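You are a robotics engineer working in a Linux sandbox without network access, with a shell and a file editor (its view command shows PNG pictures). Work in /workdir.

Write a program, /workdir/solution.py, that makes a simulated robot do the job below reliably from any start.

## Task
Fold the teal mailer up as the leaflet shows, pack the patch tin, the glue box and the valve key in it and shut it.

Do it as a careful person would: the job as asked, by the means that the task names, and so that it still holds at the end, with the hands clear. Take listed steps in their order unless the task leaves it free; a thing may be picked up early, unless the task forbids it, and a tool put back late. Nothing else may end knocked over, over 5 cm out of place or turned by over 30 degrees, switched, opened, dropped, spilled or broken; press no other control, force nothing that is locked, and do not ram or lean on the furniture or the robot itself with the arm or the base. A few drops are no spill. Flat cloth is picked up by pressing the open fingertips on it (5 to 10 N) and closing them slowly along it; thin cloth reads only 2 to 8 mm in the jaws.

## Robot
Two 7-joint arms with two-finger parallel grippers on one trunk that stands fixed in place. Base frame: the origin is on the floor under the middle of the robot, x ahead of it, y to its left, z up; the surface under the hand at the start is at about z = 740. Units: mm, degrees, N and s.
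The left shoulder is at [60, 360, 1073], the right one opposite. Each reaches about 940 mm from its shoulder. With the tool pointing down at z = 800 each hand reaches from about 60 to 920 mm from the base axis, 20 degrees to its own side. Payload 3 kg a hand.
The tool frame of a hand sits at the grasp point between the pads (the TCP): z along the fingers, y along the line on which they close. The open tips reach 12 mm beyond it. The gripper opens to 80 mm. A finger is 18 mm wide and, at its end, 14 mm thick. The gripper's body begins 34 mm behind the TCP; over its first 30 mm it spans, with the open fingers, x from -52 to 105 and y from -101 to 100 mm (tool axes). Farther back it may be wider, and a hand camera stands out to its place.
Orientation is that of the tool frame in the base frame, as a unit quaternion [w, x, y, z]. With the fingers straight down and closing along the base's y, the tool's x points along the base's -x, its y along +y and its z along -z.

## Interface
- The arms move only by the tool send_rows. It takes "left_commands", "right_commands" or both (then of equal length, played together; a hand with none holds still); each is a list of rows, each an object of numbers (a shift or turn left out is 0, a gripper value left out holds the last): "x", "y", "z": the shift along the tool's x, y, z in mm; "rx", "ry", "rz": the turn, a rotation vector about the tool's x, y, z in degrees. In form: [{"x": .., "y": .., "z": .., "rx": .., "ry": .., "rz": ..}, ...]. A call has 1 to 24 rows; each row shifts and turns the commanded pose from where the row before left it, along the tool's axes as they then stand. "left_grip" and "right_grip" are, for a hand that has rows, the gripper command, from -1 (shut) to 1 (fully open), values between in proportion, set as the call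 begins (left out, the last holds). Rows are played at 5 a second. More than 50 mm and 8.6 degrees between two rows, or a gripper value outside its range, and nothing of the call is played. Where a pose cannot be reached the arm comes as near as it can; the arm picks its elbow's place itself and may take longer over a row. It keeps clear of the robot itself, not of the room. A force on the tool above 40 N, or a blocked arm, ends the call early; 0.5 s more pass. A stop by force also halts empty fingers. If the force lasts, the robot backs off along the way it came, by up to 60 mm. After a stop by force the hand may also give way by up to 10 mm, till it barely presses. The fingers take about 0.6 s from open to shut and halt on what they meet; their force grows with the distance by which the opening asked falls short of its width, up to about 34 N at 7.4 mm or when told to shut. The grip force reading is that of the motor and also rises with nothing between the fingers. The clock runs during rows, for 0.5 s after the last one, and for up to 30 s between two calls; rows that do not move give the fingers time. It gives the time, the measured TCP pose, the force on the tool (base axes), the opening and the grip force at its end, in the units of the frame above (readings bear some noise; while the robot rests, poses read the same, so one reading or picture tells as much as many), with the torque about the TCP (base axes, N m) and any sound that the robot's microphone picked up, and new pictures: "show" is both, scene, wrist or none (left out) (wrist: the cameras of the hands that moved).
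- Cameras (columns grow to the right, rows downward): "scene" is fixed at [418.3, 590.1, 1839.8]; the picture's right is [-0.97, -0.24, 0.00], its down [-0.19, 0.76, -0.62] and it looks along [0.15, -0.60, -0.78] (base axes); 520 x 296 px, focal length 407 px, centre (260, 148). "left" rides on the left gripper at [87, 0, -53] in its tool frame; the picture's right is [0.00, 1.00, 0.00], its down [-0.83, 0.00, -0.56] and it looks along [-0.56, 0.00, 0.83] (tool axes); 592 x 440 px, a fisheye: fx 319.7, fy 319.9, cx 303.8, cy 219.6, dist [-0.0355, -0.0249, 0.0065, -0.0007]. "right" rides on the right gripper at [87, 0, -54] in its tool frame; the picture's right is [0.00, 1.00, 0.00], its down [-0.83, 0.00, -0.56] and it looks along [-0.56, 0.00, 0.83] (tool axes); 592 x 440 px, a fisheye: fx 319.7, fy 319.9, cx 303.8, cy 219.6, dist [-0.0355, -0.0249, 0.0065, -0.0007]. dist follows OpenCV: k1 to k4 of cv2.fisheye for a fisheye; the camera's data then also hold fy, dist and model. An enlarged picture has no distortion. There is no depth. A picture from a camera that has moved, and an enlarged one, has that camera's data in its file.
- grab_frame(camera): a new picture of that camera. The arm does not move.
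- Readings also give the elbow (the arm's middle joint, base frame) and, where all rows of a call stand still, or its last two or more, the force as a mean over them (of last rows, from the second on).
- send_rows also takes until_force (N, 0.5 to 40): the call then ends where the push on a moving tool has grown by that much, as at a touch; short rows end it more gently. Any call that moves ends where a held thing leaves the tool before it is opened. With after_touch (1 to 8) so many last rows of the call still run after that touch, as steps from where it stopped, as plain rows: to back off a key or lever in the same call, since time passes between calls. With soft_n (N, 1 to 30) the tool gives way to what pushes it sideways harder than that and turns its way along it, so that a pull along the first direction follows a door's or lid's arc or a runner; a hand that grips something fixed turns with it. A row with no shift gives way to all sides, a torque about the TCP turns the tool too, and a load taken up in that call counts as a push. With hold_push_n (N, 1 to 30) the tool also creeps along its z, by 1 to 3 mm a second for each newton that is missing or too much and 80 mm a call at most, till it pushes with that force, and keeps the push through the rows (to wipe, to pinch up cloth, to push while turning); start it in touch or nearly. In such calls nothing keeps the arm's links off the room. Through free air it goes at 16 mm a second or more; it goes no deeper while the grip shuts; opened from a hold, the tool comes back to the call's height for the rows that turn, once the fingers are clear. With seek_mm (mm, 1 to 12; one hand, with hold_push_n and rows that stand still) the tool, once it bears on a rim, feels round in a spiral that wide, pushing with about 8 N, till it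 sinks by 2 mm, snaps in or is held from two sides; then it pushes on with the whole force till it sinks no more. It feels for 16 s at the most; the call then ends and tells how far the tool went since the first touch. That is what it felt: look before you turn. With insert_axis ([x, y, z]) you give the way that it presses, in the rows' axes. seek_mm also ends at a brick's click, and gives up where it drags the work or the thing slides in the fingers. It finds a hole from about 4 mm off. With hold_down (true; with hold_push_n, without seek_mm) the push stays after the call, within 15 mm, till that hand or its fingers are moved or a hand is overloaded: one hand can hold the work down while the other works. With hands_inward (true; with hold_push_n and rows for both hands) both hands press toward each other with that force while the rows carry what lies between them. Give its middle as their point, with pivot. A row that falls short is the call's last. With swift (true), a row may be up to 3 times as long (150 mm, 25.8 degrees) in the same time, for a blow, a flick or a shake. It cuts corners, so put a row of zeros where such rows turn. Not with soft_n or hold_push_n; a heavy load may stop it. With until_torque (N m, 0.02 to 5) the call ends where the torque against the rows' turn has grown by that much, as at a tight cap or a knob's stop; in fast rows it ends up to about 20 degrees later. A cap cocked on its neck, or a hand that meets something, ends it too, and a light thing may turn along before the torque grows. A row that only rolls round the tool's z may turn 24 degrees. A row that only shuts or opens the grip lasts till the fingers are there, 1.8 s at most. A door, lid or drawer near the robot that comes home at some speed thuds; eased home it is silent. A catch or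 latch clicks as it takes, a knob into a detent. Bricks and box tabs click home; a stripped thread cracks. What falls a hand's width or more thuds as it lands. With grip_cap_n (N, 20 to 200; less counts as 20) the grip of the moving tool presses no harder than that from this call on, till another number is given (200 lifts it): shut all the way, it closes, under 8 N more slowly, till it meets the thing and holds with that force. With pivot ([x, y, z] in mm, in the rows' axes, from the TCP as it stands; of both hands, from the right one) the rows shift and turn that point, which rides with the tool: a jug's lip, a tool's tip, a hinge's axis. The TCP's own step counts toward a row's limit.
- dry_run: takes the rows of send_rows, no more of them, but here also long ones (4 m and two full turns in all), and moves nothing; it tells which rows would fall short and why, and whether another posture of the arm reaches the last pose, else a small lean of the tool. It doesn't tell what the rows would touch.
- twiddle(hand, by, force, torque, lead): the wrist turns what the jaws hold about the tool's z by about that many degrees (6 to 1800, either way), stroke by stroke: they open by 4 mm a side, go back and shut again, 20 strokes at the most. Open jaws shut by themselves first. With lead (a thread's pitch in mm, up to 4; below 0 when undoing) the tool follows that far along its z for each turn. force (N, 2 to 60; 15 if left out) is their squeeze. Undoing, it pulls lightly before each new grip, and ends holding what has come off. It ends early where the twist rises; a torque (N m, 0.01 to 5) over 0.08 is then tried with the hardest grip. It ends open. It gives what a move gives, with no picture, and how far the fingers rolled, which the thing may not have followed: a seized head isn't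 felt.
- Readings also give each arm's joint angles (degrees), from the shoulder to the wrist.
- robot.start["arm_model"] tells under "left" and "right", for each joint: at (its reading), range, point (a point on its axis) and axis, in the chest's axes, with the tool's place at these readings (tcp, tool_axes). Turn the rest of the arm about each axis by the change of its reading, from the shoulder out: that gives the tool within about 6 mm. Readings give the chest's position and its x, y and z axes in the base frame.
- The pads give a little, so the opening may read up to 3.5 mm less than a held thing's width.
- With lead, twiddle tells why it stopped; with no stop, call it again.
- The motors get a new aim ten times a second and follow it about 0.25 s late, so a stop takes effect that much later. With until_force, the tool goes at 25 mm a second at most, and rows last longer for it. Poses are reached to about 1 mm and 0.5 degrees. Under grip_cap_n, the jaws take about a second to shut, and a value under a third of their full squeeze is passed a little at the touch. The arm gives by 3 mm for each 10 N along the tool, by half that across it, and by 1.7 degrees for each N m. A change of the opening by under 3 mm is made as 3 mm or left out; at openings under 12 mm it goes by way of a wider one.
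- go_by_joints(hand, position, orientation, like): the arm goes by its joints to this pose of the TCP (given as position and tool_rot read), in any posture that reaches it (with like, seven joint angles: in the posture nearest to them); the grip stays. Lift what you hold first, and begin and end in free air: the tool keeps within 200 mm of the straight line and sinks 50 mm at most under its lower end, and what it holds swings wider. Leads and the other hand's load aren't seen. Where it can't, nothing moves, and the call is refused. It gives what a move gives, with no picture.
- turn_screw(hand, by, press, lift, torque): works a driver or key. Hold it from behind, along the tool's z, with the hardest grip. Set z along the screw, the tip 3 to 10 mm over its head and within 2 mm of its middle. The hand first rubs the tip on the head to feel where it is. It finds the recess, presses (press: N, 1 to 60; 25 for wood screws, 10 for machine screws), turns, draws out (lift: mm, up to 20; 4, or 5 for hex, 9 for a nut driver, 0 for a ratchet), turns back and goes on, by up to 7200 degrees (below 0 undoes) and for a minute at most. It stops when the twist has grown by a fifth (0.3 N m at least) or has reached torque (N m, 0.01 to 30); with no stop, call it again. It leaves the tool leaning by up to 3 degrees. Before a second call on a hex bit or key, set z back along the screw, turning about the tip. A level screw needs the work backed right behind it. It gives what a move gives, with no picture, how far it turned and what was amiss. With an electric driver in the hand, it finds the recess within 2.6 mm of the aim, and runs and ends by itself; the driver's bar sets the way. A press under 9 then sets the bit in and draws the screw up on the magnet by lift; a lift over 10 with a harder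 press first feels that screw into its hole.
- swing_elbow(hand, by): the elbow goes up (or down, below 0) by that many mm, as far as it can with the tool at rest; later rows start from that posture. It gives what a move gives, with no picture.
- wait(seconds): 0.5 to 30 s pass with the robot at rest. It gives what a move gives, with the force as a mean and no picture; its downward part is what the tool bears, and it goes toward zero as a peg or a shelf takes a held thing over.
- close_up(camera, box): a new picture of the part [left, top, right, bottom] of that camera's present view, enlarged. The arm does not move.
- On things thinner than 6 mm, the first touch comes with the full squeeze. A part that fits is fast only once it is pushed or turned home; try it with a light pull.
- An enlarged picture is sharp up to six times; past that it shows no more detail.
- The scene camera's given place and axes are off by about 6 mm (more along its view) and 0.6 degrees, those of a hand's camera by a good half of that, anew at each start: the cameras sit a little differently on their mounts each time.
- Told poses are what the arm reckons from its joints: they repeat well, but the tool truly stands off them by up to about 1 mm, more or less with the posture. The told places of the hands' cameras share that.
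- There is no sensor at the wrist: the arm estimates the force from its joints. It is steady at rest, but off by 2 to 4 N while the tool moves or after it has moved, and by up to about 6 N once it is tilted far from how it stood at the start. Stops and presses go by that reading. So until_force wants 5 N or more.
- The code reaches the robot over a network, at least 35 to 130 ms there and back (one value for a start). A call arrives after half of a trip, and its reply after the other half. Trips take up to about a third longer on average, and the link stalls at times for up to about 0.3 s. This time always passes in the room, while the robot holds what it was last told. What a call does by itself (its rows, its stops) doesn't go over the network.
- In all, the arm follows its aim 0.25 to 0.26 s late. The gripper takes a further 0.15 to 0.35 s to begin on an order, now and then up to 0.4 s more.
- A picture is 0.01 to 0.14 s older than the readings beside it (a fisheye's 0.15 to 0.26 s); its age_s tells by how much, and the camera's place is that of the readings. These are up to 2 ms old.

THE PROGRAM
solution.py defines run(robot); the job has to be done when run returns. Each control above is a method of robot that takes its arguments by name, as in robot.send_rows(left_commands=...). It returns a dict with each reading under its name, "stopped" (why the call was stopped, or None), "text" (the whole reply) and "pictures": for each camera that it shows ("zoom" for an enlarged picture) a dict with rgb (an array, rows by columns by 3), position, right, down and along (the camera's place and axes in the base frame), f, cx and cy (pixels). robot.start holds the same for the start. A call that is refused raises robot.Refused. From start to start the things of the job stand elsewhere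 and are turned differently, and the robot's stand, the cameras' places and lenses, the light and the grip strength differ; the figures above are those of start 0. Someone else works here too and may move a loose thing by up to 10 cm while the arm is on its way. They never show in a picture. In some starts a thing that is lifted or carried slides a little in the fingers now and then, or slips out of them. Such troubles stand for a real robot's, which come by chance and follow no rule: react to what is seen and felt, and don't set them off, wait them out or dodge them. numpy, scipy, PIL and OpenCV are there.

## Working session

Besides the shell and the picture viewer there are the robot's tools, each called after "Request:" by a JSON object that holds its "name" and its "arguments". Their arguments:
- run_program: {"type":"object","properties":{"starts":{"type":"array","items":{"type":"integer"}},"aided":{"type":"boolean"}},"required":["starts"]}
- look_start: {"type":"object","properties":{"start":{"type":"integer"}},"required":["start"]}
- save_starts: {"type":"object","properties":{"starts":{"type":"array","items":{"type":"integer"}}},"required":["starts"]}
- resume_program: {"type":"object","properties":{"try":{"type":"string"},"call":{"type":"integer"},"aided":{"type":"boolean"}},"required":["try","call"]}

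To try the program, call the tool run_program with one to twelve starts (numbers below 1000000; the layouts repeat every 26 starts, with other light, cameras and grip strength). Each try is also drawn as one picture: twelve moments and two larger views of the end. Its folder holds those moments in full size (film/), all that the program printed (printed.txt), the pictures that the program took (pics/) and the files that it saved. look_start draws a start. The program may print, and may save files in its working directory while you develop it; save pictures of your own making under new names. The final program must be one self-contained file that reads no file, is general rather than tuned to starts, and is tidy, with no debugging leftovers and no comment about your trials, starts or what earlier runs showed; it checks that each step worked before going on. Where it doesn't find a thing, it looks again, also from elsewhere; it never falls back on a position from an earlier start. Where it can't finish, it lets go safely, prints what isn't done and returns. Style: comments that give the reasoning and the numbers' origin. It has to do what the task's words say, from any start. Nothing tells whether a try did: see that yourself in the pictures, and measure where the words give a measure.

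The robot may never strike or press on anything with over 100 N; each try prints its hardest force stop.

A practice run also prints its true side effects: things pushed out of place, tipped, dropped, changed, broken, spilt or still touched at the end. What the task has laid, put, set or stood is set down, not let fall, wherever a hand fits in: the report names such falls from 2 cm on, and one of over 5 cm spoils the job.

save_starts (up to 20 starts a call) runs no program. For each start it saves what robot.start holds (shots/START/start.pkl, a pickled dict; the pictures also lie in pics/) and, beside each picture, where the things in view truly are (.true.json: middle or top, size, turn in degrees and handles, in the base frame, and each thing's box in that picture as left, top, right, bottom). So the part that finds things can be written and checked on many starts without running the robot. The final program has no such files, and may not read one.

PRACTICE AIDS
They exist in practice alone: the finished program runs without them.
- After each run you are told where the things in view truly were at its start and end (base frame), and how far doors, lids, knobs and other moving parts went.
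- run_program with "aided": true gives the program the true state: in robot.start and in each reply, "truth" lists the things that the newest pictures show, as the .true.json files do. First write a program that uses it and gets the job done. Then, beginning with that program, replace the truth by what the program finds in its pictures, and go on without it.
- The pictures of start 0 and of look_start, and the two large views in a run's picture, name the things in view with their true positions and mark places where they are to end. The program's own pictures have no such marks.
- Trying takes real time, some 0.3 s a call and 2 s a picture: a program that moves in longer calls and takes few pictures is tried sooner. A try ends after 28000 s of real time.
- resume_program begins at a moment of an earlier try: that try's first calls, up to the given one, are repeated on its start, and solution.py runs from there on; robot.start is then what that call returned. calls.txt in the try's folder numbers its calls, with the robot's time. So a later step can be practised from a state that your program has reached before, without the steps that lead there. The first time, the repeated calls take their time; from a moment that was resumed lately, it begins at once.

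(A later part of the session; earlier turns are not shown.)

```bash
cd /workdir && sed -n 280,485p src/g_job.py
```

```text
        work.go([under(angle) for angle in [*span(begin, 132, 8), *range(135, 163, 3)]], still=2)
        self.arms.wait(8)
        work.go([under(angle) for angle in range(156, 60, -8)])
        work.shift(-12, 0, 0)
        work.shift(0, 0, 90)
        hold.lift(110)

    def fold_back_wall(self):
        """Half way with the floor held down; then, with that hand moved to the flap, to 145°."""
        work, hold = self.pair('right')
        wall, on_flap = self.mailer['back wall'], tool(-90, LEFT, 12)
        start = under_lid(wall, 10)
        start = shifted(start, 0, 0, max(0, 17.5 - start[0][2]))  # the tips clear the table by 2.5
        work.come_to((vec(start[0][0], -210, max(130, start[0][2])), start[1]), 0)
        self.expect({'back wall': 67, 'floor': 0}, 40)
        self.expect({'lid': 4}, 10)
        if wall < 28:
            hold.come_to((vec(-8, 0, 110), tool(0)), OPEN)
            hold.press((-8, 0, CARD), (0, 0, TIP), tool(0), 7, start=17)
            work.go(shifted(start, 0, -45, 12))
            work.go([shifted(start, 0, -35, 0), start], step=12)
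            work.go([under_lid(angle) for angle in [*span(wall + 5, 80, 5), *range(75, 29, -5)]])
            hold.lift(110)
            wall = 30
        else:
            work.go(shifted(start, 0, -45, 0))
            work.go(start, step=15)
        hold.come_to((vec(0, 195, 110), on_flap), 70)
        hold.press((0, 197, CARD), (FINGER_X, 0, TIP), on_flap, 9)
        work.go([under_lid(angle) for angle in span(wall + 5, 145, 5)], still=1)
        work.go([under_lid(angle) for angle in range(140, 54, -5)])
        work.shift(0, -90, 0)
        hold.lift(110)

    def fold_ears(self, side):
        """Bends both ears of a side in: the front one to 180°, the back one as far as 150°."""
        work, hold = self.pair(side)
        front, back = self.mailer['front wall'], self.mailer['back wall']
        front_ear, back_ear = self.mailer[f'{side} front ear'], self.mailer[f'{side} back ear']
        # The front ear swings just over the floor, so its wall has to be held upright.
        hold.come_to(shifted(astride_front_wall(front), -10, 20, 70), 40)
        hold.go([astride_front_wall(front, 35), astride_front_wall(front)], step=15)
        self.pinch(hold, CARD)
        hold.go(astride_front_wall(88, -1), swing=4, still=1)
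        self.expect({f'{side} front ear': 88, f'{side} back ear': 77}, 40)

        if back_ear < 35:  # half way first, to make room for the hand at the front ear
            start = at_back_ear(back, 0, 50, 12)
            work.come_to(shifted(start, 0, -45, 70), 50)
            work.go([shifted(start, 0, -45, 0), start], step=20)
            work.go([at_back_ear(back, angle, 50)
                     for angle in [*range(0, 101, 10), *range(90, 29, -10)]])
            work.shift(0, -45, 0)
            work.shift(0, 0, 90)

        start = at_front_ear(front_ear, 12)
        work.come_to(shifted(start, -5, -30, 80), 0)
        work.go([shifted(start, 0, 0, 60), start], step=25)
        work.go([at_front_ear(angle) for angle in span(front_ear, 180, 10)], still=1)
        work.go([at_front_ear(angle) for angle in range(170, 79, -10)])
        work.shift(0, -15, 0)
        work.shift(0, -40, 70)

        start = at_back_ear(back, 48, 0, 8)
        work.go(shifted(start, 0, -45, 70))
        work.go([shifted(start, 5, -35, 0), start], step=20)
        work.go([at_back_ear(back, angle, 0)
                 for angle in [*range(50, 151, 10), *range(140, 69, -10)]])
        work.shift(0, -30, 0)
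        work.shift(-10, -40, 90)

        hold.go(astride_front_wall(front, -1), swing=4)
        hold.grip(40)
        hold.go(astride_front_wall(front, 45), step=20)
        hold.shift(0, 40, 50)

    def ears_are_in(self, side):
        return min(self.mailer[f'{side} {end} ear'] for end in ('front', 'back')) > 58

    @staticmethod
    def pinch(hand, thickness):
        """Shuts the fingers on the card; their opening tells whether they got it."""
        hand.grip(0, 4)
        if not thickness - 2 < hand.opening < thickness + 2.5:
            raise Trouble(f'the {hand.name} hand holds {hand.opening} mm, not {thickness} mm')

    def fold_side_wall(self, side):
        """Raises the side flap and rolls it over the ears until its tab clicks into the floor.

        The other hand holds the lid. That keeps the back wall upright, so that its ear is low
        enough for the flap to pass, and it rolls the mailer to lift the flat flap off the table."""
        _, hold = self.pair(side)
        back, lid = self.mailer['back wall'], self.mailer['lid']
        hold.come_to(backed_off(astride_lid(back, lid), 70), 60)
        hold.go(astride_lid(back, lid), step=15)
        self.pinch(hold, CARD)
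        self.expect({'back wall': 89}, 20)
        hold.go([astride_lid(angle, lid) for angle in span(back, 89, 3)], still=1)
        if self.mailer[f'{side} outer wall'] < 20:
            self.raise_flap(side, lid)
            self.look([side])
            if self.mailer[f'{side} outer wall'] < 15:
                raise Trouble('the flap lies too low for a finger to get under it')
        self.roll_flap(side)
        hold.grip(60)
        hold.go(backed_off(hold.aim, 80), step=25)

    def raise_flap(self, side, lid):
        """A roll of 11° lifts the flap's end by 55 mm; the fingers go under and bend it to 80°."""
        work, hold = self.pair(side)
        start = reach_with((FINGER_X, 0, TIP), (-42, -185, 32), under_flap(0)[1])
        work.come_to(shifted(start, 0, -60, 80), 0)
        self.expect({f'{side} outer wall': 34})
        hold.go([astride_lid(89, lid, roll) for roll in span(0, 11, 1.5)], still=1)
        work.go(shifted(start, 0, -50, 0))
        work.go(start, step=15)
        work.go(under_flap(25), beside=(hold, astride_lid(89, lid)), step=6, still=1)
        work.go([under_flap(angle) for angle in [*range(30, 81, 5), *range(75, 29, -5)]])
        work.shift(0, -60, 0)
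        work.shift(0, 0, 80)

    def roll_flap(self, side):
        """Rolls the flap over between the fingers, then clamps the double wall until it clicks."""
        work, _ = self.pair(side)
        outer, clicks = min(self.mailer[f'{side} outer wall'], 80), self.arms.clicks
        start = rolling(outer, 0, 10)
        work.come_to(shifted(start, 0, -30, 70), ROLL_OPENING)
        work.go([shifted(start, 0, -30, 0), start], step=20)
        unlatched = {'outer wall': 60, 'wall top': 45, 'inner wall': 50}
        self.expect({f'{side} {name}': angle for name, angle in unlatched.items()}, 45)
        work.go([rolling(angle, 0) for angle in span(outer, 90, 5)]
                + [rolling(91, rolled) for rolled in range(10, 151, 10)], still=1)
        clamp = reach_with((0, 0, TIP), (-8, -85, 24), tool(0))
        work.go(clamp, 24, step=3, still=1)
        for leans in ((14, 18, 22), (20, 26)):
            # Leaning the clamped wall inward levers its tab down into the slot.
            work.grip(0, 4)
            for lean in leans:
                if self.arms.clicks == clicks:
                    leant = clamp[0] - 0.15 * lean * Z, turn(X, -lean) @ clamp[1]
                    work.go(leant, swing=2, still=1)
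            work.grip(36, 3)
            work.go(clamp, swing=5)
            if self.arms.clicks > clicks:
                self.latched.add(side)
                self.doubts = {f'{side} outer wall': 30, 'back wall': 20}
                break
        work.shift(0, 0, 50)
        if side in self.latched:
            # The tab takes while the wall's top still slopes; the inner finger presses it level.
            work.press((-8, -83, WALL_HEIGHT), (0, (36 + FINGER_Y) / 2, TIP), tool(0), 5)
        work.lift(50)

    def side_is_done(self, side):
        return side in self.latched and self.mailer[f'{side} outer wall'] > 84

    def hold_side_wall(self, hold):
        hold.come_to(backed_off(astride_side_wall(), 75), 34)
        hold.go(astride_side_wall(), step=20)
        self.pinch(hold, 9.5)  # outer wall, ear and inner wall

    @staticmethod
    def leave_side_wall(hold):
        hold.grip(34)
        hold.go(backed_off(hold.aim, 75), step=25)
        hold.shift(0, 140, 20)

    def drag(self, goal):
        """Draws the tray over the table by the side wall that leads the way."""
        side = 'right' if goal['y'] > self.mailer['y'] else 'left'
        self.hold_side_wall(self.pair(side)[1])
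        self.mailer = {**self.mailer, **goal}
        _, hold = self.pair(side)
        hold.go(astride_side_wall(), step=12, swing=3, still=1)
        self.leave_side_wall(hold)

    def fold_tuck(self):
        """Turns it in the fingers to 70°, so that it stays slanted; then pushes it down to 144°."""
        work, hold = self.pair('right')
        tuck = self.mailer['tuck']
        self.hold_side_wall(hold)
        self.expect({'tuck': set_after(138)}, 40)
        if tuck < 25:
            work.come_to(shifted(astride_tuck(0), 0, -100, 70), 40)
            work.go(shifted(astride_tuck(0), 0, 0, 60))
            work.go(astride_tuck(0), step=20)
            self.pinch(work, CARD)
            tuck = set_after(69)
            work.go([astride_tuck(angle) for angle in [*range(5, 71, 5), *span(65, tuck, 5)]])
            work.grip(30)
            work.go(backed_off(work.aim, 60), step=20)
        else:
            work.come_to(shifted(on_tuck(tuck, 40), 0, -100, 0), 30)
        work.go(on_tuck(tuck, 25), 0)
        work.go(on_tuck(tuck, 3), step=15)
        work.go([on_tuck(angle) for angle in span(tuck, 144, 6)], still=2)
        work.go([on_tuck(angle) for angle in range(134, 63, -10)])
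        work.shift(0, 0, 40)
        self.leave_side_wall(hold)

    def fold_wing(self, side):
        """A wing finds its own way into the box only if it rests at 86° or more.

        So it is pushed round, pinched towards the lid and held there while its crease sets: at
        157°, to rest near 94°. If that was too little, it is pinched flat on the lid, at 172°."""
        work, hold = self.pair(side)
```

```bash
cd /workdir && cat src/e_arms.py src/f_poses.py
```

```text
# ---------------------------------------------------------------------------------------------
# The arms
# ---------------------------------------------------------------------------------------------

# From the robot's data. A fingertip: how far it ends beyond the TCP, half its width, its thickness.
TIP, FINGER_X, FINGER_Y = 12.2, 8.8, 14.0
OPEN = 80  # the widest opening
LENS = (87, 0, -53)  # a hand camera's place in the tool frame
ROWS = 24  # in one call
SHORTFALL = r'by ([\d.]+) mm and ([\d.]+)'  # how a reply tells of a pose that was not reached

DOWN = np.diag([-1.0, 1, -1])  # fingers down, closing along v, the camera towards the robot
BACK, LEFT, FRONT, RIGHT = 0, 90, 180, -90  # azimuths in the mailer frame
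MIRROR = np.diag([1.0, -1, 1])


def tool(spin, side=0, lean=0):
    """Fingers down, spun about the vertical; then the hand is leant to a side (an azimuth)."""
    return turn(vec(-sind(side), cosd(side), 0), lean) @ turn(Z, spin) @ DOWN


def upright(axes):
    """These axes with the lean taken out."""
    across = np.cross(axes[:, 2], -Z)
    lean = np.degrees(np.arccos(np.clip(-axes[2, 2], -1, 1)))
    return turn(across / (np.linalg.norm(across) + 1e-9), lean) @ axes


def reach_with(offset, point, axes):
    """The pose with these axes that puts the tool's point at offset on the given point."""
    return vec(*point) - axes @ vec(*offset), axes


def fingertip(axes, ys):
    """The corners of the end of the finger that lies between these y, from the TCP."""
    return np.array([(x, y, TIP) for x in (-FINGER_X, FINGER_X) for y in ys]) @ axes.T


def touching(point, normal, axes, corners, gap=0.0):
    """The pose in which the foremost of the corners stands gap before the face at point.

    The normal points into the face. A soft maximum lets the touch pass smoothly from corner to
    corner as the face turns."""
    depth = corners @ normal
    weight = np.exp((depth - depth.max()) / 3)
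    contact = weight @ corners / weight.sum()
    return point - contact - normal * (gap + depth.max() - contact @ normal), axes


def row_by_row(starts, paths, step, swing):
    """Fills in the hands' paths, in step with each other, to rows of at most step mm and swing°."""
    rows, last = {hand: [] for hand in paths}, dict(starts)
    for index in range(max(len(path) for path in paths.values())):
        goals = {hand: path[min(index, len(path) - 1)] for hand, path in paths.items()}
        moves = {hand: (goal[0] - last[hand][0],
                        Rotation.from_matrix(last[hand][1].T @ goal[1]).as_rotvec(degrees=True))
                 for hand, goal in goals.items()}
        length = max(max(np.linalg.norm(shift) / step, np.linalg.norm(spin) / swing)
                     for shift, spin in moves.values())
        count = max(1, int(np.ceil(length - 1e-6)))
        for hand, (shift, spin) in moves.items():
            position, axes = last[hand]
            rows[hand] += [(position + shift * part,
                            axes @ Rotation.from_rotvec(spin * part, degrees=True).as_matrix())
                           for part in np.arange(1, count + 1) / count]
        last.update(goals)
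    return rows


class Arms:
    """Plays paths, given in the base frame, and keeps track of where the hands were told to be."""

    def __init__(self, robot):
        self.robot, self.reply = robot, robot.start
        self.models = robot.start['arm_model']
        self.aims = {hand: self.measured(hand) for hand in HANDS}
        self.pressing = {}  # the aim of a hand that holds the mailer down
        self.carrying = False
        self.clicks = 0

    def measured(self, hand):
        w, x, y, z = self.reply[f'{hand}_tool_rot']
        return vec(*self.reply[f'{hand}_position']), Rotation.from_quat([x, y, z, w]).as_matrix()

    def commands(self, hand, poses):
        rows = []
        for pose in poses:
            position, axes = self.aims[hand]
            spin = Rotation.from_matrix(axes.T @ pose[1]).as_rotvec(degrees=True)
            values = np.r_[(pose[0] - position) @ axes, spin].round(4).tolist()
            rows.append(dict(zip(('x', 'y', 'z', 'rx', 'ry', 'rz'), values)))
            self.aims[hand] = pose
        return rows

    def play(self, paths, grips, step=40.0, swing=8.0, still=0, retries=1, **options):
        """Moves the hands along their paths; gives False if it ended at a touch that was asked for.

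        A row takes 0.2 s and may be 50 mm and 8.6° long, so step and swing set the speed. Grips are
        openings in mm, still is a number of resting rows at the end, and retries is how often the
        path is taken up again after a stop by force."""
        rows = row_by_row(self.aims, paths, step, swing)
        rows = {hand: path + path[-1:] * still for hand, path in rows.items()}
        options.update({f'{hand}_grip': 2 * opening / OPEN - 1 for hand, opening in grips.items()})
        false_alarms = 0
        while any(rows.values()):
            commands = {f'{hand}_commands': self.commands(hand, path[:ROWS])
                        for hand, path in rows.items()}
            self.reply = self.robot.send_rows(**commands, **options)
            text, stopped = self.reply['text'], self.reply['stopped']
            self.clicks += 'click' in text
            short = [max(map(float, pair)) for pair in re.findall(SHORTFALL, text)]
            self.aims.update({hand: self.measured(hand) for hand in HANDS
                              if stopped or short and f'{hand} hand out of reach' in text})
            if not stopped and max(short, default=0) < 5:  # mm or degrees; the card gives that much
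                rest = {hand: path[ROWS:] for hand, path in rows.items()}
                rows = row_by_row(self.aims, rest, step, swing) if short else rest
                continue
            row = re.search(r'stopped in row (\d+)', text)
            if 'as much as was asked' in text:
                return False
            if 'held thing left' in text and not self.carrying and false_alarms < 5:
                false_alarms += 1  # a flap that slides off a finger reads like a dropped load
            elif row and retries > 0 and 'passed its limit' in text:
                retries -= 1
            else:
                raise Trouble(stopped or 'a pose is out of reach')
            rows = self.take_up(rows, int(row[1]) if row else 1, step, swing)
        return True

    def take_up(self, rows, stopped_in, step, swing):
        """The rows that go on from just before a stop.

        A stop takes the push off the card, a holding hand's too. The hands land again at 10 mm/s,
        since a faster knock would stop them once more."""
        rest = {hand: [aim] for hand, aim in self.pressing.items()}
        rest.update({hand: path[max(0, stopped_in - 2):] for hand, path in rows.items()})
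        landing = row_by_row(self.aims, {hand: path[:1] for hand, path in rest.items()}, 2, swing)
        rest = {hand: landing[hand] + path[1:] for hand, path in rest.items()}
        return row_by_row(self.aims, rest, min(step, 5) if self.pressing else step, swing)

    def posture(self, hand, axes):
        """Joint angles with the elbow up and the wrist bent the usual way, for these tool axes.

        Left to itself in a long turn, the arm may flip over and then miss later poses."""
        model, upper_arm = self.models[hand], [0, 10, 0, 135]

        def miss(wrist):
            rotation = np.eye(3)
            for axis, angle, zero in zip(model['axis'], [*upper_arm, *wrist], model['at']):
                rotation = rotation @ turn(axis, angle - zero)
            return (rotation @ np.array(model['tool_axes']).T - axes).ravel()

        low, high = np.array(model['range'], float)[4:].T
        low[1] = 5
        fits = [least_squares(miss, (roll, 50, spin), bounds=(low, high), x_scale=50)
                for roll in (-100, 0, 100) for spin in (-100, 0, 100)]
        return upper_arm + min(fits, key=lambda fit: fit.cost).x.tolist()

    def by_joints(self, hand, pose, like=None):
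        x, y, z, w = Rotation.from_matrix(pose[1]).as_quat().tolist()
        try:
            self.reply = self.robot.go_by_joints(hand=hand, position=pose[0].tolist(),
                                                 orientation=[w, x, y, z],
                                                 like=like or self.posture(hand, pose[1]))
        except self.robot.Refused as refusal:
            raise Trouble(str(refusal)) from refusal
        if self.reply['stopped']:
            self.aims = {name: self.measured(name) for name in HANDS}
            raise Trouble(self.reply['stopped'])
        self.aims[hand] = pose

    def wait(self, seconds):
        self.reply = self.robot.wait(seconds=seconds)


class Hand:
    """One hand, moved in a frame on the table.

    The steps are written for the mailer's right side; a mirrored frame turns them to the left."""

    def __init__(self, arms, name, frame, mirrored=False):
        self.arms, self.name = arms, name
        self.flip = MIRROR if mirrored else np.eye(3)
        self.origin, self.yaw = vec(frame['x'], frame['y'], TABLE), frame['yaw']
        self.axes = turn(Z, self.yaw) @ self.flip
        self.side = 1 if name == 'left' else -1  # of the robot

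    def to_base(self, path):
        return [(self.origin + self.axes @ position, self.axes @ axes @ self.flip)
                for position, axes in ([path] if isinstance(path, tuple) else path)]

    def from_base(self, pose):
        return (pose[0] - self.origin) @ self.axes, self.axes.T @ pose[1] @ self.flip

    @property
    def aim(self):
        return self.from_base(self.arms.aims[self.name])

    @property
    def measured(self):
        return self.from_base(self.arms.measured(self.name))

    @property
    def opening(self):
        return self.arms.reply[f'{self.name}_grip_width']

    def go(self, path, grip=None, beside=None, **options):
        """Follows a pose or a list of poses; beside is another hand and the path it follows."""
        paths = {self.name: self.to_base(path)}
        if beside:
            paths[beside[0].name] = beside[0].to_base(beside[1])
        return self.arms.play(paths, {} if grip is None else {self.name: grip}, **options)

    def shift(self, *shift, **options):
        return self.go(shifted(self.aim, *shift), **options)

    def grip(self, opening, rows=2, **options):
        """The resting rows, 0.2 s each, give the fingers their time."""
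        self.go(self.aim, opening, still=rows, **options)

    def turning_place(self):
        """Beside the mailer, where the 200 mm wide body can swing round, not near the shoulder."""
        x, y, _ = self.origin
        return (vec(max(x - 30, 490), y + 290 * self.side, TABLE + 230) - self.origin) @ self.axes

    def withdraw(self, axes=None, grip=None):
        """Goes out to the side and up, and there turns the hand to the given axes.

        At 215 mm from the mailer's middle the fingers are past the flat side flap."""
        (x, y, z), present = self.arms.aims[self.name][0], self.aim[1]
        y += self.side * max(215 - self.side * (y - self.origin[1]), 0)
        clear = (vec(max(x, 420), y, max(z, TABLE + 110)) - self.origin) @ self.axes
        if np.linalg.norm(self.aim[0] - self.turning_place()) > 40:
            try:
                self.go([(clear, present), (self.turning_place(), upright(present))], grip, step=45,
                        retries=0)
            except Trouble:
                # A leaning hand may fall short of the place; it only has to be clear of the mailer.
                if abs(self.aim[0][1]) < 170 or self.aim[0][2] < 100:
                    raise
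        if axes is not None:
            self.arms.by_joints(self.name, self.to_base((self.turning_place(), axes))[0])

    def come_to(self, pose, grip):
        self.withdraw(pose[1])
        self.go(pose, grip, step=45)

    def press(self, point, offset, axes, depth, start=8.0):
        """Holds the card down at point with the tool's point at offset, aimed depth into it.

        The arm is a spring of about 2.3 N/mm. It lands slowly, or the knock would stop it."""
        heights = [*np.arange(start - 3, 1.5, -3), 1, 0, 0, -1, -3, *np.linspace(-5, -depth, 3)]
        self.go(reach_with(offset, vec(*point) + start * Z, axes), step=15)
        self.go([reach_with(offset, vec(*point) + max(height, -depth) * Z, axes)
                 for height in heights], still=1, retries=2)
        self.arms.pressing[self.name] = self.arms.aims[self.name]
        if self.measured[0][2] - self.aim[0][2] < depth - 3:
            raise Trouble('the fingers found nothing to hold down')

    def lift(self, height):
        """Ends a press: slowly until the fingers are off the card, then up to this height."""
        self.arms.pressing.pop(self.name, None)
        self.shift(0, 0, 16, step=6)
        self.shift(0, 0, height - 16)


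# ---------------------------------------------------------------------------------------------
# Where the fingers go. The right hand works on the right side, the left hand holds.
# ---------------------------------------------------------------------------------------------

SHUT = (-FINGER_Y, FINGER_Y)  # the y that the two shut fingers span
UPRIGHT = {'back wall': 90}
LID_HINGE = vec(WALL_U, 0, LID_CREASE - WALL_U + CARD / 2)  # with the back wall upright
LATCHED = {  # the angles at which its tab holds a finished side
    'outer wall': 89.5, 'wall top': 88, 'inner wall': 91, 'front ear': 89.5, 'back ear': 89.5}

# A thing is taken a little before its middle, by a hand that leans to the robot: both keep the
# hand's back off the open lid. The hand's body is longer than the mailer is wide and rests 42 mm
# over the fingertips, so in the mailer they stop 21 mm up, with the thing 12 mm over the floor
# panel. It is carried with its underside 16 mm over the 60 mm high walls.
GRASP = reach_with((0, 0, TIP), (-4, 0, 6), tool(0, FRONT, 10))
CARRY_HEIGHT, DROP_HEIGHT = 76.0, 15.0


def looking_pose():
    """The camera looks down on the mailer at 48° from 330 mm, from the side and a little in front.

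    From there both upright lid and flat flaps are in the picture, and clear of the fingers."""
    eye = vec(0, 0, 70) + 330 * vec(-cosd(48) * cosd(70), -cosd(48) * sind(70), sind(48))
    return reach_with(LENS, eye, tool(70, -110, 16))


# At the front edge the right hand leans to its own shoulder, where its wrist can only bend far
# enough with the elbow swung out. Both hands stand askew, which keeps their wrists apart.
ASKEW = 30
ELBOW_OUT = [-48, 65, 82, 158, -122, 65, 95]


def under_front(hinge_u, length, angle, gap=0.0, grab=15.0):
    """Shut fingers, leaning over the table's edge, carry the front edge round a crease at hinge_u.

    At first the edge rides on the fingers' corner, grab from their end; later their end pushes."""
    axes, hinge = tool(ASKEW, FRONT + ASKEW, 35), vec(hinge_u, -45, CARD / 2)
    along, below = vec(-cosd(angle), 0, sind(angle)), vec(-sind(angle), 0, -cosd(angle))
    under = hinge + length * along + (CARD / 2 + gap) * below
    if angle > 55:
        return reach_with((-FINGER_X, -FINGER_Y, TIP), under - grab * along, axes)
    return reach_with((-FINGER_X, -FINGER_Y, TIP - grab), under, axes)


def under_lid(angle, gap=0.0):
    """Shut fingers from the right carry the side edge of the tuck, and with it the back wall."""
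    side = np.interp(angle, (20, 50), (RIGHT - 15, RIGHT))  # far out, the wrist has to stay nearer
    axes, grab = tool(side, side, 45), np.interp(angle, (60, 100), (15, 22))
    corners = np.array([(x, y, z) for y in SHUT for x, z in
                        ((FINGER_X, TIP - grab), (FINGER_X, TIP), (-FINGER_X, TIP))]) @ axes.T
    below = vec(sind(angle), 0, -cosd(angle))
    position = vec(WALL_U, -71.5, CARD / 2) + 176 * vec(cosd(angle), 0, sind(angle))
    position[1] -= (axes @ vec(FINGER_X, 0, TIP - grab))[1]
    return position + below * (CARD / 2 + gap - (corners @ below).min()), axes


def at_ear(ear, wall, angle, axes, ys, height, lever, gap):
    """The finger between ys, its end at this height, touches the ear's outer face at lever."""
    sign = 1 if ear == 'right back ear' else -1
    point, panel = panel_point(ear, {ear: angle, PANELS[ear][0]: wall}, sign * WALL_U,
                               -EAR_CREASE - lever, 0)
    ends = fingertip(axes, ys)
    lowest = ends[:, 2].min()
    # A leaning finger may touch the ear's top edge, 50 mm up, before its end touches the face.
    higher = ends + np.outer((lowest + 50 - height - ends[:, 2]) / axes[2, 2], axes[:, 2])
    position, _ = touching(point, panel[:, 2], axes, np.vstack([ends, higher]), gap)
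    up = sign * panel[:, 0]
    return position + up * (height - lowest - position[2]) / up[2], axes


def at_front_ear(angle, gap=0.0):
    """Shut fingers from above push the 47 mm long ear round, 28 mm from its crease."""
    return at_ear('right front ear', 88, angle, tool(0, RIGHT, 12), SHUT, 22, 28, gap)


def at_back_ear(wall, angle, opening, gap=0.0):
    """The hand leans away from the lid, and turns with the ear so that only a fingertip touches."""
    if opening:
        side, ys = np.interp(angle, (0, 100), (-96, -135)), (-opening / 2 - FINGER_Y, -opening / 2)
    else:
        side, ys = np.interp(angle, (40, 120), (-115, -150)), SHUT
    wall += 0 if gap else 8 * cosd(angle)  # nothing holds the back wall, so it gives way a little
    return at_ear('right back ear', wall, angle, tool(side + 180, side, 27), ys, 28,
                  np.interp(angle, (20, 80), (37, 33)), gap)


def astride_front_wall(angle, up=0.0):
    """The left hand takes the wall from above, at its far end from the working hand."""
    pose = reach_with((0, 0, TIP), (-WALL_U, 56, 37 + up), tool(-90, LEFT, 30))
    return swung(pose, vec(-WALL_U, 0, CARD / 2), turn(Y, angle - 90))


def astride_lid(wall, lid, roll=0.0):
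    """The left hand takes the lid from its side, across the tuck's crease, and can roll it."""
    point, _ = panel_point('lid', {'back wall': wall, 'lid': lid}, TUCK_CREASE - 6, 54)
    pose = reach_with((0, 0, TIP), point, turn(Y, 90 - wall - lid) @ tool(-90, LEFT, 55))
    return swung(pose, vec(0, WALL_V, 0), turn(X, -roll))


def under_flap(angle):
    """Shut fingers from the right carry the side flap by its end."""
    axes, length = tool(-90, RIGHT, 45), FLAP_END - WALL_V
    along, below = vec(0, -cosd(angle), sind(angle)), vec(0, -sind(angle), -cosd(angle))
    end = vec(-42, -WALL_V, CARD / 2) + length * along + CARD / 2 * below
    if angle > 45:
        return reach_with((FINGER_X, 0, TIP), end - 18 * along, axes)
    return reach_with((FINGER_X, 0, TIP - 18), end, axes)


ROLL_OPENING = 46.0  # the 10 mm thick wall, and the 36 mm lever on which the inner wall is pushed


def rolling(outer, rolled, gap=0.0):
    """The inner finger raises the side flap and rolls it over; the other ends outside the wall."""
    axes, top = tool(0, RIGHT, 8), min(0.6 * rolled, 65)  # the wall's top takes more roll at first
    angles = {'right outer wall': outer, 'right wall top': top, 'right inner wall': rolled - top}
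    if outer < 82:
        end, panel = panel_point('right inner wall', angles, -8, -FLAP_END, -gap)
        return reach_with((0, ROLL_OPENING / 2 + FINGER_Y, TIP - 18.5), end, axes)
    point, panel = panel_point('right inner wall', angles, -8, -ROLL_CREASE - 36, 0)
    corners = np.array([(0, ROLL_OPENING / 2 + y, TIP) for y in (0, FINGER_Y)]) @ axes.T
    return touching(point, panel[:, 2], axes, corners, gap)


def astride_side_wall():
    """The left hand takes the finished left wall from the front, clear of the lid and its wings."""
    return reach_with((0, 0, TIP), (-20, 84.5, 41), tool(0, FRONT, 30))


def astride_tuck(angle):
    """The right hand takes the upright tuck from above, close to its crease, and turns with it.

    The lean keeps the fingers from coming in line with the forearm, where the wrist would flip."""
    point, _ = panel_point('tuck', {**UPRIGHT, 'tuck': angle}, TUCK_CREASE + 16, -57)
    return reach_with((0, 0, TIP), point, turn(Y, -angle) @ tool(90, LEFT, 8))


def on_tuck(angle, gap=0.0):
    """Shut fingers push the tuck down: by its end while that stands up, then on its face."""
    axes, angles = tool(90, RIGHT, 10), {**UPRIGHT, 'tuck': angle}
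    if angle <= 90:
        end, _ = panel_point('tuck', angles, TUCK_END, -40, 0)
        return touching(end, -Z, axes, fingertip(axes, SHUT), gap + CARD / 2 * cosd(angle))
    point, panel = panel_point('tuck', angles, TUCK_CREASE + 37, -40, 0)
    return touching(point, panel[:, 2], axes, fingertip(axes, SHUT), gap)


WING_OPENING, WING_LEVER = 50.0, 36.0  # the opening spans lever and lid, with 11 mm to spare


def at_wing(angle, opening=WING_OPENING, gap=0.0):
    """The front finger pushes the wing round; the rear one comes to stand behind the lid."""
    axes = tool(-90, RIGHT, 72)
    point, panel = panel_point('right wing', {**UPRIGHT, 'right wing': angle}, LID_CREASE + 55,
                               -WING_CREASE - WING_LEVER, 0)
    front = -np.sign(axes[0, 1])
    finger = fingertip(axes, (front * opening / 2, front * (opening / 2 + FINGER_Y)))
    position, _ = touching(point, panel[:, 2], axes, finger, gap)
    position[2] = point[2] - TIP * axes[2, 2]
    return position, axes


# The tuck, bent to 112°, clears the front wall by 6 mm as it goes in, and stays ahead of the wings.
# With the lid it then makes a roof, on which two fingertips 42 mm apart sit 34 mm from the ridge.
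# On a shorter lever the tuck pushes back hard enough to slide the mailer from under the fingers.
ROOF_ANGLE, ROOF_OPENING, ROOF_LEVER = 112.0, 42.0, 34.0


def on_roof(lid, tuck=ROOF_ANGLE, gap=0.0):
    """One finger bears on the tuck, the other on the lid, and the hand swings with both."""
    axes = tool(90, BACK, (180 - ROOF_ANGLE) / 2)
    point, panel = panel_point('tuck', {**UPRIGHT, 'tuck': tuck}, TUCK_CREASE + ROOF_LEVER, 0, 0)
    front = -np.sign(axes[0, 1])
    finger = fingertip(axes, (front * ROOF_OPENING / 2, front * (ROOF_OPENING / 2 + FINGER_Y)))
    return swung(touching(point, panel[:, 2], axes, finger, gap), LID_HINGE, turn(Y, -lid))


def on_lid(angle):
    """The rear finger presses the lid; the hand rights itself so the other clears the wall."""
    axes = tool(90, FRONT, np.interp(angle, (64, 70, 76, 90), (30, 20, 8, -8)))
    point, panel = panel_point('lid', {**UPRIGHT, 'lid': angle}, TUCK_CREASE - ROOF_LEVER + 1, 0, 0)
    rear = np.sign(axes[0, 1])
    finger = fingertip(axes, (rear * ROOF_OPENING / 2, rear * (ROOF_OPENING / 2 + FINGER_Y)))
    return touching(point, panel[:, 2], axes, finger)
```

```bash
cd /workdir && cat src/a_base.py src/b_card.py; cat pr1.py; cat b.sh rs.sh sm.sh; cat t34.py; diff -r src src_v1
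```

```text
"""Folds the teal mailer, packs the patch tin, the glue box and the valve key in it and shuts it.

The mailer is modelled as 17 stiff panels on hinges. Between the steps both hand cameras look at it
and the model is fitted to their pictures. The fit tells whether the last step worked, and it gives
the frame in which the next step is laid out. A step that didn't work is tried again.

Mailer frame: the origin lies on the table under the middle of the floor panel; u points to the lid,
v to the left, z up. Millimetres, degrees, newtons and seconds throughout. A pose is a pair
(position, rotation matrix) of a hand's TCP.

Where the numbers come from: sizes are those of the card, the things and the gripper. Folded card
springs back (see set_after), so each crease is bent well past the angle at which it is to rest.
Offsets of 8 to 12 mm are the gap from which a finger approaches, those of 30 mm and more take a
hand clear of the card before it travels.
"""
import re
from contextlib import suppress

import cv2
import numpy as np
from scipy.optimize import least_squares
from scipy.spatial.transform import Rotation

HANDS = ('left', 'right')
TABLE = 740.0  # height of the table top in the base frame, from the robot's data


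class Trouble(Exception):
    """A step did not go as planned."""


# ---------------------------------------------------------------------------------------------
# Geometry
# ---------------------------------------------------------------------------------------------

def vec(*parts):
    return np.array(parts, float)


X, Y, Z = np.eye(3)


def sind(angle):
    return np.sin(np.radians(angle))


def cosd(angle):
    return np.cos(np.radians(angle))


def wrap(angle, period=360):
    return (angle + period / 2) % period - period / 2


def turn(axis, angle):
    """The rotation matrix for a turn about a unit axis (Rodrigues' formula)."""
    x, y, z = axis
    skew = np.array([[0, -z, y], [z, 0, -x], [-y, x, 0]], float)
    return np.eye(3) + sind(angle) * skew + (1 - cosd(angle)) * skew @ skew


def span(start, end, step):
    """Even steps from start to end, both included, none longer than step."""
    return np.linspace(start, end, int(np.ceil(abs(end - start) / step)) + 1)


def shifted(pose, *shift):
    return pose[0] + vec(*shift), pose[1]


def swung(pose, centre, rotation):
    return centre + rotation @ (pose[0] - centre), rotation @ pose[1]


def backed_off(pose, distance):
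    """The pose that lies so far back along the fingers."""
    return pose[0] - distance * pose[1][:, 2], pose[1]


# ---------------------------------------------------------------------------------------------
# The mailer
# ---------------------------------------------------------------------------------------------

# The die-cut as it lies flat, in (u, v), measured on enlarged pictures from above. Each panel has
# its parent, a point of its hinge, the hinge's axis (a positive angle folds it up) and its outline.
# The floor's "hinge" is the back crease: a half-folded blank may rest on its lid, front in the air.
CARD = 3.0  # thickness
WALL_U = 51.5  # the front and back creases lie at -u and +u
WALL_V = 88.2  # the side creases
LID_CREASE, TUCK_CREASE, TUCK_END = 110.0, 209.5, 260.3
EAR_CREASE, WING_CREASE, ROLL_CREASE, FLAP_END = 85.0, 77.0, 153.2, 208.6
FRONT_HEIGHT, WALL_HEIGHT = 57.0, 61.0  # from the front crease; a side wall's from the table


def both_halves(half):
    return half + [(u, -v) for u, v in reversed(half) if v]


EAR = [(54.3, 85), (54.3, 127.5), (58.5, 131.7), (91.4, 131.7), (105.3, 107.7), (107, 85)]
WING = [(112.5, 77), (115, 88), (122.3, 100), (133.2, 111), (146, 120), (154, 125), (185, 125),
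        (202.4, 77)]
PANELS = {
    'floor': (None, (51.5, 0), Y, both_halves([(-51.5, 88.2), (51.5, 88.2)])),
    'front wall': ('floor', (-51.5, 0), Y, both_halves(
        [(-97.5, 0), (-100.7, 8), (-109, 11.3), (-109, 85.2), (-51.5, 85.2)])),
    'back wall': ('floor', (51.5, 0), -Y, both_halves([(51.5, 85.2), (110, 85.2)])),
    'lid': ('back wall', (110, 0), -Y, both_halves([(110, 77), (209.5, 77)])),
    'tuck': ('lid', (209.5, 0), -Y, both_halves(
        [(209.5, 72), (240, 72), (254.3, 66.3), (260.3, 52)])),
}
SIDE_PANELS = {  # those of the left side; the right side is their mirror image
    'front ear': ('front wall', 85, [(-u, v) for u, v in EAR]),
    'back ear': ('back wall', 85, EAR),
    'wing': ('lid', 77, WING),
    'outer wall': ('floor', 88.2, [(-52.7, 88.2), (52.7, 88.2), (52.7, 146.3), (-52.7, 146.3)]),
    'wall top': ('outer wall', 146.3,
                 [(-48.5, 146.3), (48.5, 146.3), (48.5, 153.2), (-48.5, 153.2)]),
    'inner wall': ('wall top', 153.2,
                   [(-48.5, 153.2), (48.5, 153.2), (45.5, 208.6), (-45.5, 208.6)]),
}
PANELS.update({
    f'{side} {name}': (f'{side} {parent}' if parent in SIDE_PANELS else parent, (0, sign * crease),
                       sign * X, [(u, sign * v) for u, v in outline])
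    for side, sign in zip(HANDS, (1, -1))
    for name, (parent, crease, outline) in SIDE_PANELS.items()})


def placements(angles):
    """For each panel the (rotation, shift) from the flat blank to the mailer frame."""
    placed = {None: (np.eye(3), np.zeros(3))}
    for name, (parent, hinge, axis, _) in PANELS.items():
        outer, origin = placed[parent]
        fold, hinge = turn(axis, angles.get(name, 0)), vec(*hinge, CARD / 2)
        placed[name] = outer @ fold, outer @ (hinge - fold @ hinge) + origin
    del placed[None]
    return placed


def panel_point(name, angles, u, v, z=CARD / 2):
    """Where a point of the flat blank is with these folds, and its panel's axes there.

    z = 0 is the outer face, and the third axis points from the outer face to the inner one."""
    axes, origin = placements(angles)[name]
    return axes @ vec(u, v, z) + origin, axes


def world_placements(mailer):
    """As placements, to the base frame; mailer holds 'x', 'y', 'yaw' and the hinges' angles."""
    yaw, origin = turn(Z, mailer['yaw']), vec(mailer['x'], mailer['y'], TABLE)
    return {name: (yaw @ axes, yaw @ shift + origin)
            for name, (axes, shift) in placements(mailer).items()}


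def hangs_on(name, hinge):
    """Whether the panel moves when that hinge does."""
    return name is not None and (name == hinge or hangs_on(PANELS[name][0], hinge))


class Outline:
    """One panel's outline as sample points, and as a raster (4 cells a mm) of what it covers."""
    SPACING = 4.0  # between samples: about three pixels, so that their noise is independent

    def __init__(self, name):
        corners = np.array(PANELS[name][3], float)
        self.low = corners.min(0) - 1
        self.raster = np.zeros(np.int32(4 * (corners.max(0) + 1 - self.low))[::-1], np.uint8)
        cv2.fillPoly(self.raster, [np.int32(np.round(4 * (corners - self.low)))], 1)
        points, tangents, ring = [], [], []
        for a, b in zip(corners, np.roll(corners, -1, 0)):
            length = np.linalg.norm(b - a)
            count = max(1, int(length / self.SPACING))
            points += [a + (b - a) * (i + 0.5) / count for i in range(count)]
            tangents += [(b - a) / length] * count
            ring += [a + (b - a) * t for t in span(0, 1, 30 / length)[:-1]]  # a fisheye bends lines
        self.points, self.tangents = np.array(points), np.array(tangents)
        self.ring = np.c_[ring, np.full(len(ring), CARD / 2)]
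        self.normals = self.tangents[:, ::-1] * (1, -1)
        self.normals[self.holds(self.points + 0.8 * self.normals)] *= -1

    def holds(self, points):
        col, row = np.round(4 * (points - self.low)).T
        height, width = self.raster.shape
        within = (col >= 0) & (row >= 0) & (col < width) & (row < height)
        result = np.zeros(len(points), bool)
        result[within] = self.raster[np.int32(row[within]), np.int32(col[within])]
        return result

    def borders(self, others):
        """Which samples lie on a crease with one of these panels; the rest is brown cut edge."""
        return np.any([OUTLINES[other].holds(self.points + 0.6 * self.normals) for other in others],
                      axis=0)


OUTLINES = {name: Outline(name) for name in PANELS}
CUT_EDGES = {name: ~outline.borders([other for other in PANELS
                                     if PANELS[other][0] == name or PANELS[name][0] == other])
             for name, outline in OUTLINES.items()}
# On the outside of a fold, the teal is seen to end 2.7 mm before the panel's own crease.
TEAL_ENDS = {name: outline.points
             - 2.7 * outline.normals * outline.borders([PANELS[name][0] or name])[:, None]
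             for name, outline in OUTLINES.items()}


def cast(placed, eye, rays):
    """How far off each ray meets the mailer (inf if it doesn't), and whether on a teal face."""
    depth, on_face = np.full(len(rays), np.inf), np.zeros(len(rays), bool)
    for name, (axes, origin) in placed.items():
        start, along = (eye - origin) @ axes, rays @ axes
        near = CARD if start[2] > CARD / 2 else 0.0
        # A ray that misses the near face and meets the middle or the far one went in by a cut edge.
        for level in (near, CARD / 2, CARD - near):
            reach = (level - start[2]) / np.where(abs(along[:, 2]) < 1e-6, 1e-6, along[:, 2])
            hit = (reach > 0) & (reach < depth)
            hit &= OUTLINES[name].holds(start[:2] + reach[:, None] * along[:, :2])
            depth[hit], on_face[hit] = reach[hit], level == near
    return depth, on_face


def main(robot):
    job=Job(robot); job.survey(); job.arms.aims=dict(RESUME['aims']); STEP[0]=999
    global print
    def series(tag,side,lean,depth,step,n=8,way=(100,0),grip=80,spin=0,opt={}):
        m=job.mailer; hand=job.hand('left',{**m,'yaw':0.}); axes=tool(spin,side,lean)
        off=(FINGER_X*np.sign(lean)*(1 if side==BACK else -1)*SGN,0,TIP)
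        if side in (LEFT,RIGHT): C=np.array([(x,y,TIP) for x in (0,) for y in (-grip/2-14,grip/2+14)]); off=C[np.argmin((C@axes.T)[:,2])]
        hand.come_to((vec(0,0,110),axes),grip); hand.press((0,0,CARD),off,axes,depth,start=6); job.arms.pressing.clear()
        p0=hand.aim[0].copy(); f0=job.arms.reply['left_ft_force'][2]; z=p0[2]; stops=[]; F=[]
        a=vec(445-m['x'],30-m['y'],0)+p0*[1,1,1]; 
        for k in range(2*n):
            goal=a+vec(*way,0)*(1-k%2)
            for _ in range(4):
                try:
                    if opt: goal[2]=hand.aim[0][2]
                    hand.go((goal,axes),step=step,retries=0,still=1,**opt); F.append(job.arms.reply['left_ft_force'][2]); break
                except Trouble as t:
                    stops.append(('+-'[k%2])+re.search(r'at (\d+) N',str(t))[1]); p=hand.measured[0]
                    hand.go([(vec(p[0],p[1],z+h),axes) for h in (depth+1,depth,depth,depth-1,depth/2,0)],still=1,retries=2)
            if len(stops)>=4: break
        hand.go((hand.measured[0]+8*Z,hand.aim[1]),step=4); hand.lift(110)
        job.mailer={**m,'x':445.,'y':30.}; job.doubts.update(x=110,y=60,yaw=40); job.look()
        _print(tag,'F0',f0,'F+',np.mean(F[::2]).round(0),'F-',np.mean(F[1::2]).round(0),'strokes',k+1,'stops',stops,[round(job.mailer[k]) for k in BASE])
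    for s in SERIES: series(*s)
SGN=1 if (tool(0,BACK,10)@X)[2]<0 else -1
print=lambda *a,**k:_print(*a,file=_log,flush=True)
#!/bin/bash
# b.sh            -> final build;  b.sh 'python lines' -> dev build
cd /workdir; cat src/[a-g]_*.py > solution.py
if [ $# -gt 0 ]; then cat src/z_aid.py >> solution.py; printf '%s\n' "$@" >> solution.py; fi
python -c "import ast;ast.parse(open('solution.py').read())"
#!/bin/bash
# rs.sh RUN N [python lines] -> dev build that resumes the run at its call N
cd /workdir; r=$(python -c "from rdp import rd;print(rd('$1'))"); n=$2; shift; shift
blob=$(python -c "
import pickle,base64
S=pickle.load(open('$r/calls.pkl','rb'))[1]
if $n not in S: raise SystemExit(str(list(S)))
print(base64.b64encode(pickle.dumps(S[$n])).decode())") && ./b.sh "resume_from('$blob')" "$@" && echo $r
#!/bin/bash
# sm.sh RUNNO -> summary of the logs
cd /workdir; for d in runs/$(printf %03d $1)_*; do echo "== $d"; python - $d <<'PY'
import sys,re
L=open(sys.argv[1]+'/log.txt').read().split('\n'); mx=0; ev=[]; vals=[]
for l in L:
    m=re.search(r'n\d+ q.*err \[(.*?)\](.*)',l)
    if m:
        e=[abs(float(x)) for x in m[1].split()]; mx=max(mx,e[0],e[1])
        vals+=[v for v in m[2].split() if v.split('=')[0].split('~')[0] in('F','B','rbe','lbe','rw','lw','lid','tuck','tip')]
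    if l.startswith('  !') and 'click' not in l and 'as much' not in l: ev.append(l.split()[1]+':'+l.split()[2].split(':')[0]+':'+('40N' if '40 N' in l else 'left' if 'held thing' in l else l.split('(')[-1][:60]))
print(' maxerr',mx,' '.join(vals)); print(' steps',' '.join(l.split()[1][:9] for l in L if l.startswith('@') and l.split()[1] in('slide','move','pack','drag','settle')),'|',*ev); print(' ',[l for l in L if l.startswith('END')])
PY
done
import pickle,numpy as np,glob,re,collections
from scipy.spatial.transform import Rotation as R
stops=[]; rows=collections.Counter()
for d in sorted(glob.glob('/workdir/runs/06[4-9]_*')+glob.glob('/workdir/runs/07*_*')):
    try: C=pickle.load(open(d+'/calls.pkl','rb'))[0]
    except Exception: continue
    prev=False; up=False
    for i,c in enumerate(C):
        if c['at'][-1][0]=='fold_back_wall': up=True
        if c['k']!='send_rows' or c['at'][-1][0]!='slide': prev=False; continue
        r=c['kw']['left_commands']
        if abs(r[0]['z'])>2.5 and abs(r[0]['x'])<1: continue
        w,x,y,z=c['left_tool_rot']; M=R.from_quat([x,y,z,w]).as_matrix()
        m=re.search(r'row (\d+).*limit at (\d+) N',c['odd']); n=int(m[1]) if m else len(r)
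        def az(k): v=M@[r[k]['x'],r[k]['y'],0]; return np.degrees(np.arctan2(v[1],v[0]))
        for k in range(n):
            if np.hypot(r[k]['x'],r[k]['y'])>3: rows[(up,int(round(az(k)/45))*45%360)]+=1
        if m: k=max(0,n-2); stops.append((up,prev,int(round(az(k))),n,int(m[2]),d[-11:]))
        prev=bool(m)
print(sorted(rows.items()))
for up in (False,True): print('walls up',up,[(s[2],s[3],'R' if s[1] else '') for s in stops if s[0]==up])
diff -r src/b_card.py src_v1/b_card.py
13c13
< FRONT_HEIGHT, WALL_HEIGHT = 57.0, 61.0  # from the front crease; a side wall's from the table
---
> FRONT_HEIGHT = 57.0
diff -r src/f_poses.py src_v1/f_poses.py
9c9
<     'outer wall': 89.5, 'wall top': 88, 'inner wall': 91, 'front ear': 89.5, 'back ear': 89.5}
---
>     'outer wall': 89.5, 'wall top': 83, 'inner wall': 96, 'front ear': 89.5, 'back ear': 89.5}
diff -r src/g_job.py src_v1/g_job.py
17,21c17,19
< def set_after(angle):
<     """Folded card springs back: it keeps about 0.55 of any bend beyond the first 10°.
< 
<     Held bent for some seconds, it keeps 0.63."""
<     return 0.55 * (angle - 10)
---
> def set_after(angle, share):
>     """Folded card springs back: it keeps a share, about 0.55, of any bend beyond the first 10°."""
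>     return share * (angle - 10)
35a34
>         self.share = 0.55  # see set_after
427,431c426
<         work.shift(0, 0, 50)
<         if side in self.latched:
<             # The tab takes while the wall's top still slopes; the inner finger presses it level.
<             work.press((-8, -83, WALL_HEIGHT), (0, (36 + FINGER_Y) / 2, TIP), tool(0), 5)
<         work.lift(50)
---
>         work.shift(0, 0, 90)
461c456
<         self.expect({'tuck': set_after(138)}, 40)
---
>         self.expect({'tuck': set_after(138, self.share)}, 40)
467c462
<             tuck = set_after(69)
---
>             tuck = set_after(69, self.share)
483,484c478
<         So it is pushed round, pinched towards the lid and held there while its crease sets: at
<         157°, to rest near 94°. If that was too little, it is pinched flat on the lid, at 172°."""
---
>         So it is pushed round, pinched against the lid and held there while its crease sets."""
486c480
<         angle = 157 if self.mailer[f'{side} wing'] < 45 else 172
---
>         angle = np.clip(10 + 88 / self.share, 150, 172)  # at 172° it lies on the lid
732a727
>         self.share = self.mailer['front wall'] / 158  # this card's own; see set_after
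741c736
<                         self.fold_side_wall, side, tries=4)
---
>                         self.fold_side_wall, side)
diff -r src/z_aid.py src_v1/z_aid.py
53c53
<     LOOKS.append(dict(kind='look', views=raw(views), prior=prior, doubts=dict(job.doubts), truth=tr, T=dict(job.robot.T), est=dict(job.mailer), n=job.robot.n, places=dict(job.places), edge=job.edge, latched=set(job.latched))); dump()
---
>     LOOKS.append(dict(kind='look', views=raw(views), prior=prior, doubts=dict(job.doubts), truth=tr, T=dict(job.robot.T), est=dict(job.mailer), n=job.robot.n, places=dict(job.places), edge=job.edge, share=job.share, latched=set(job.latched))); dump()
```

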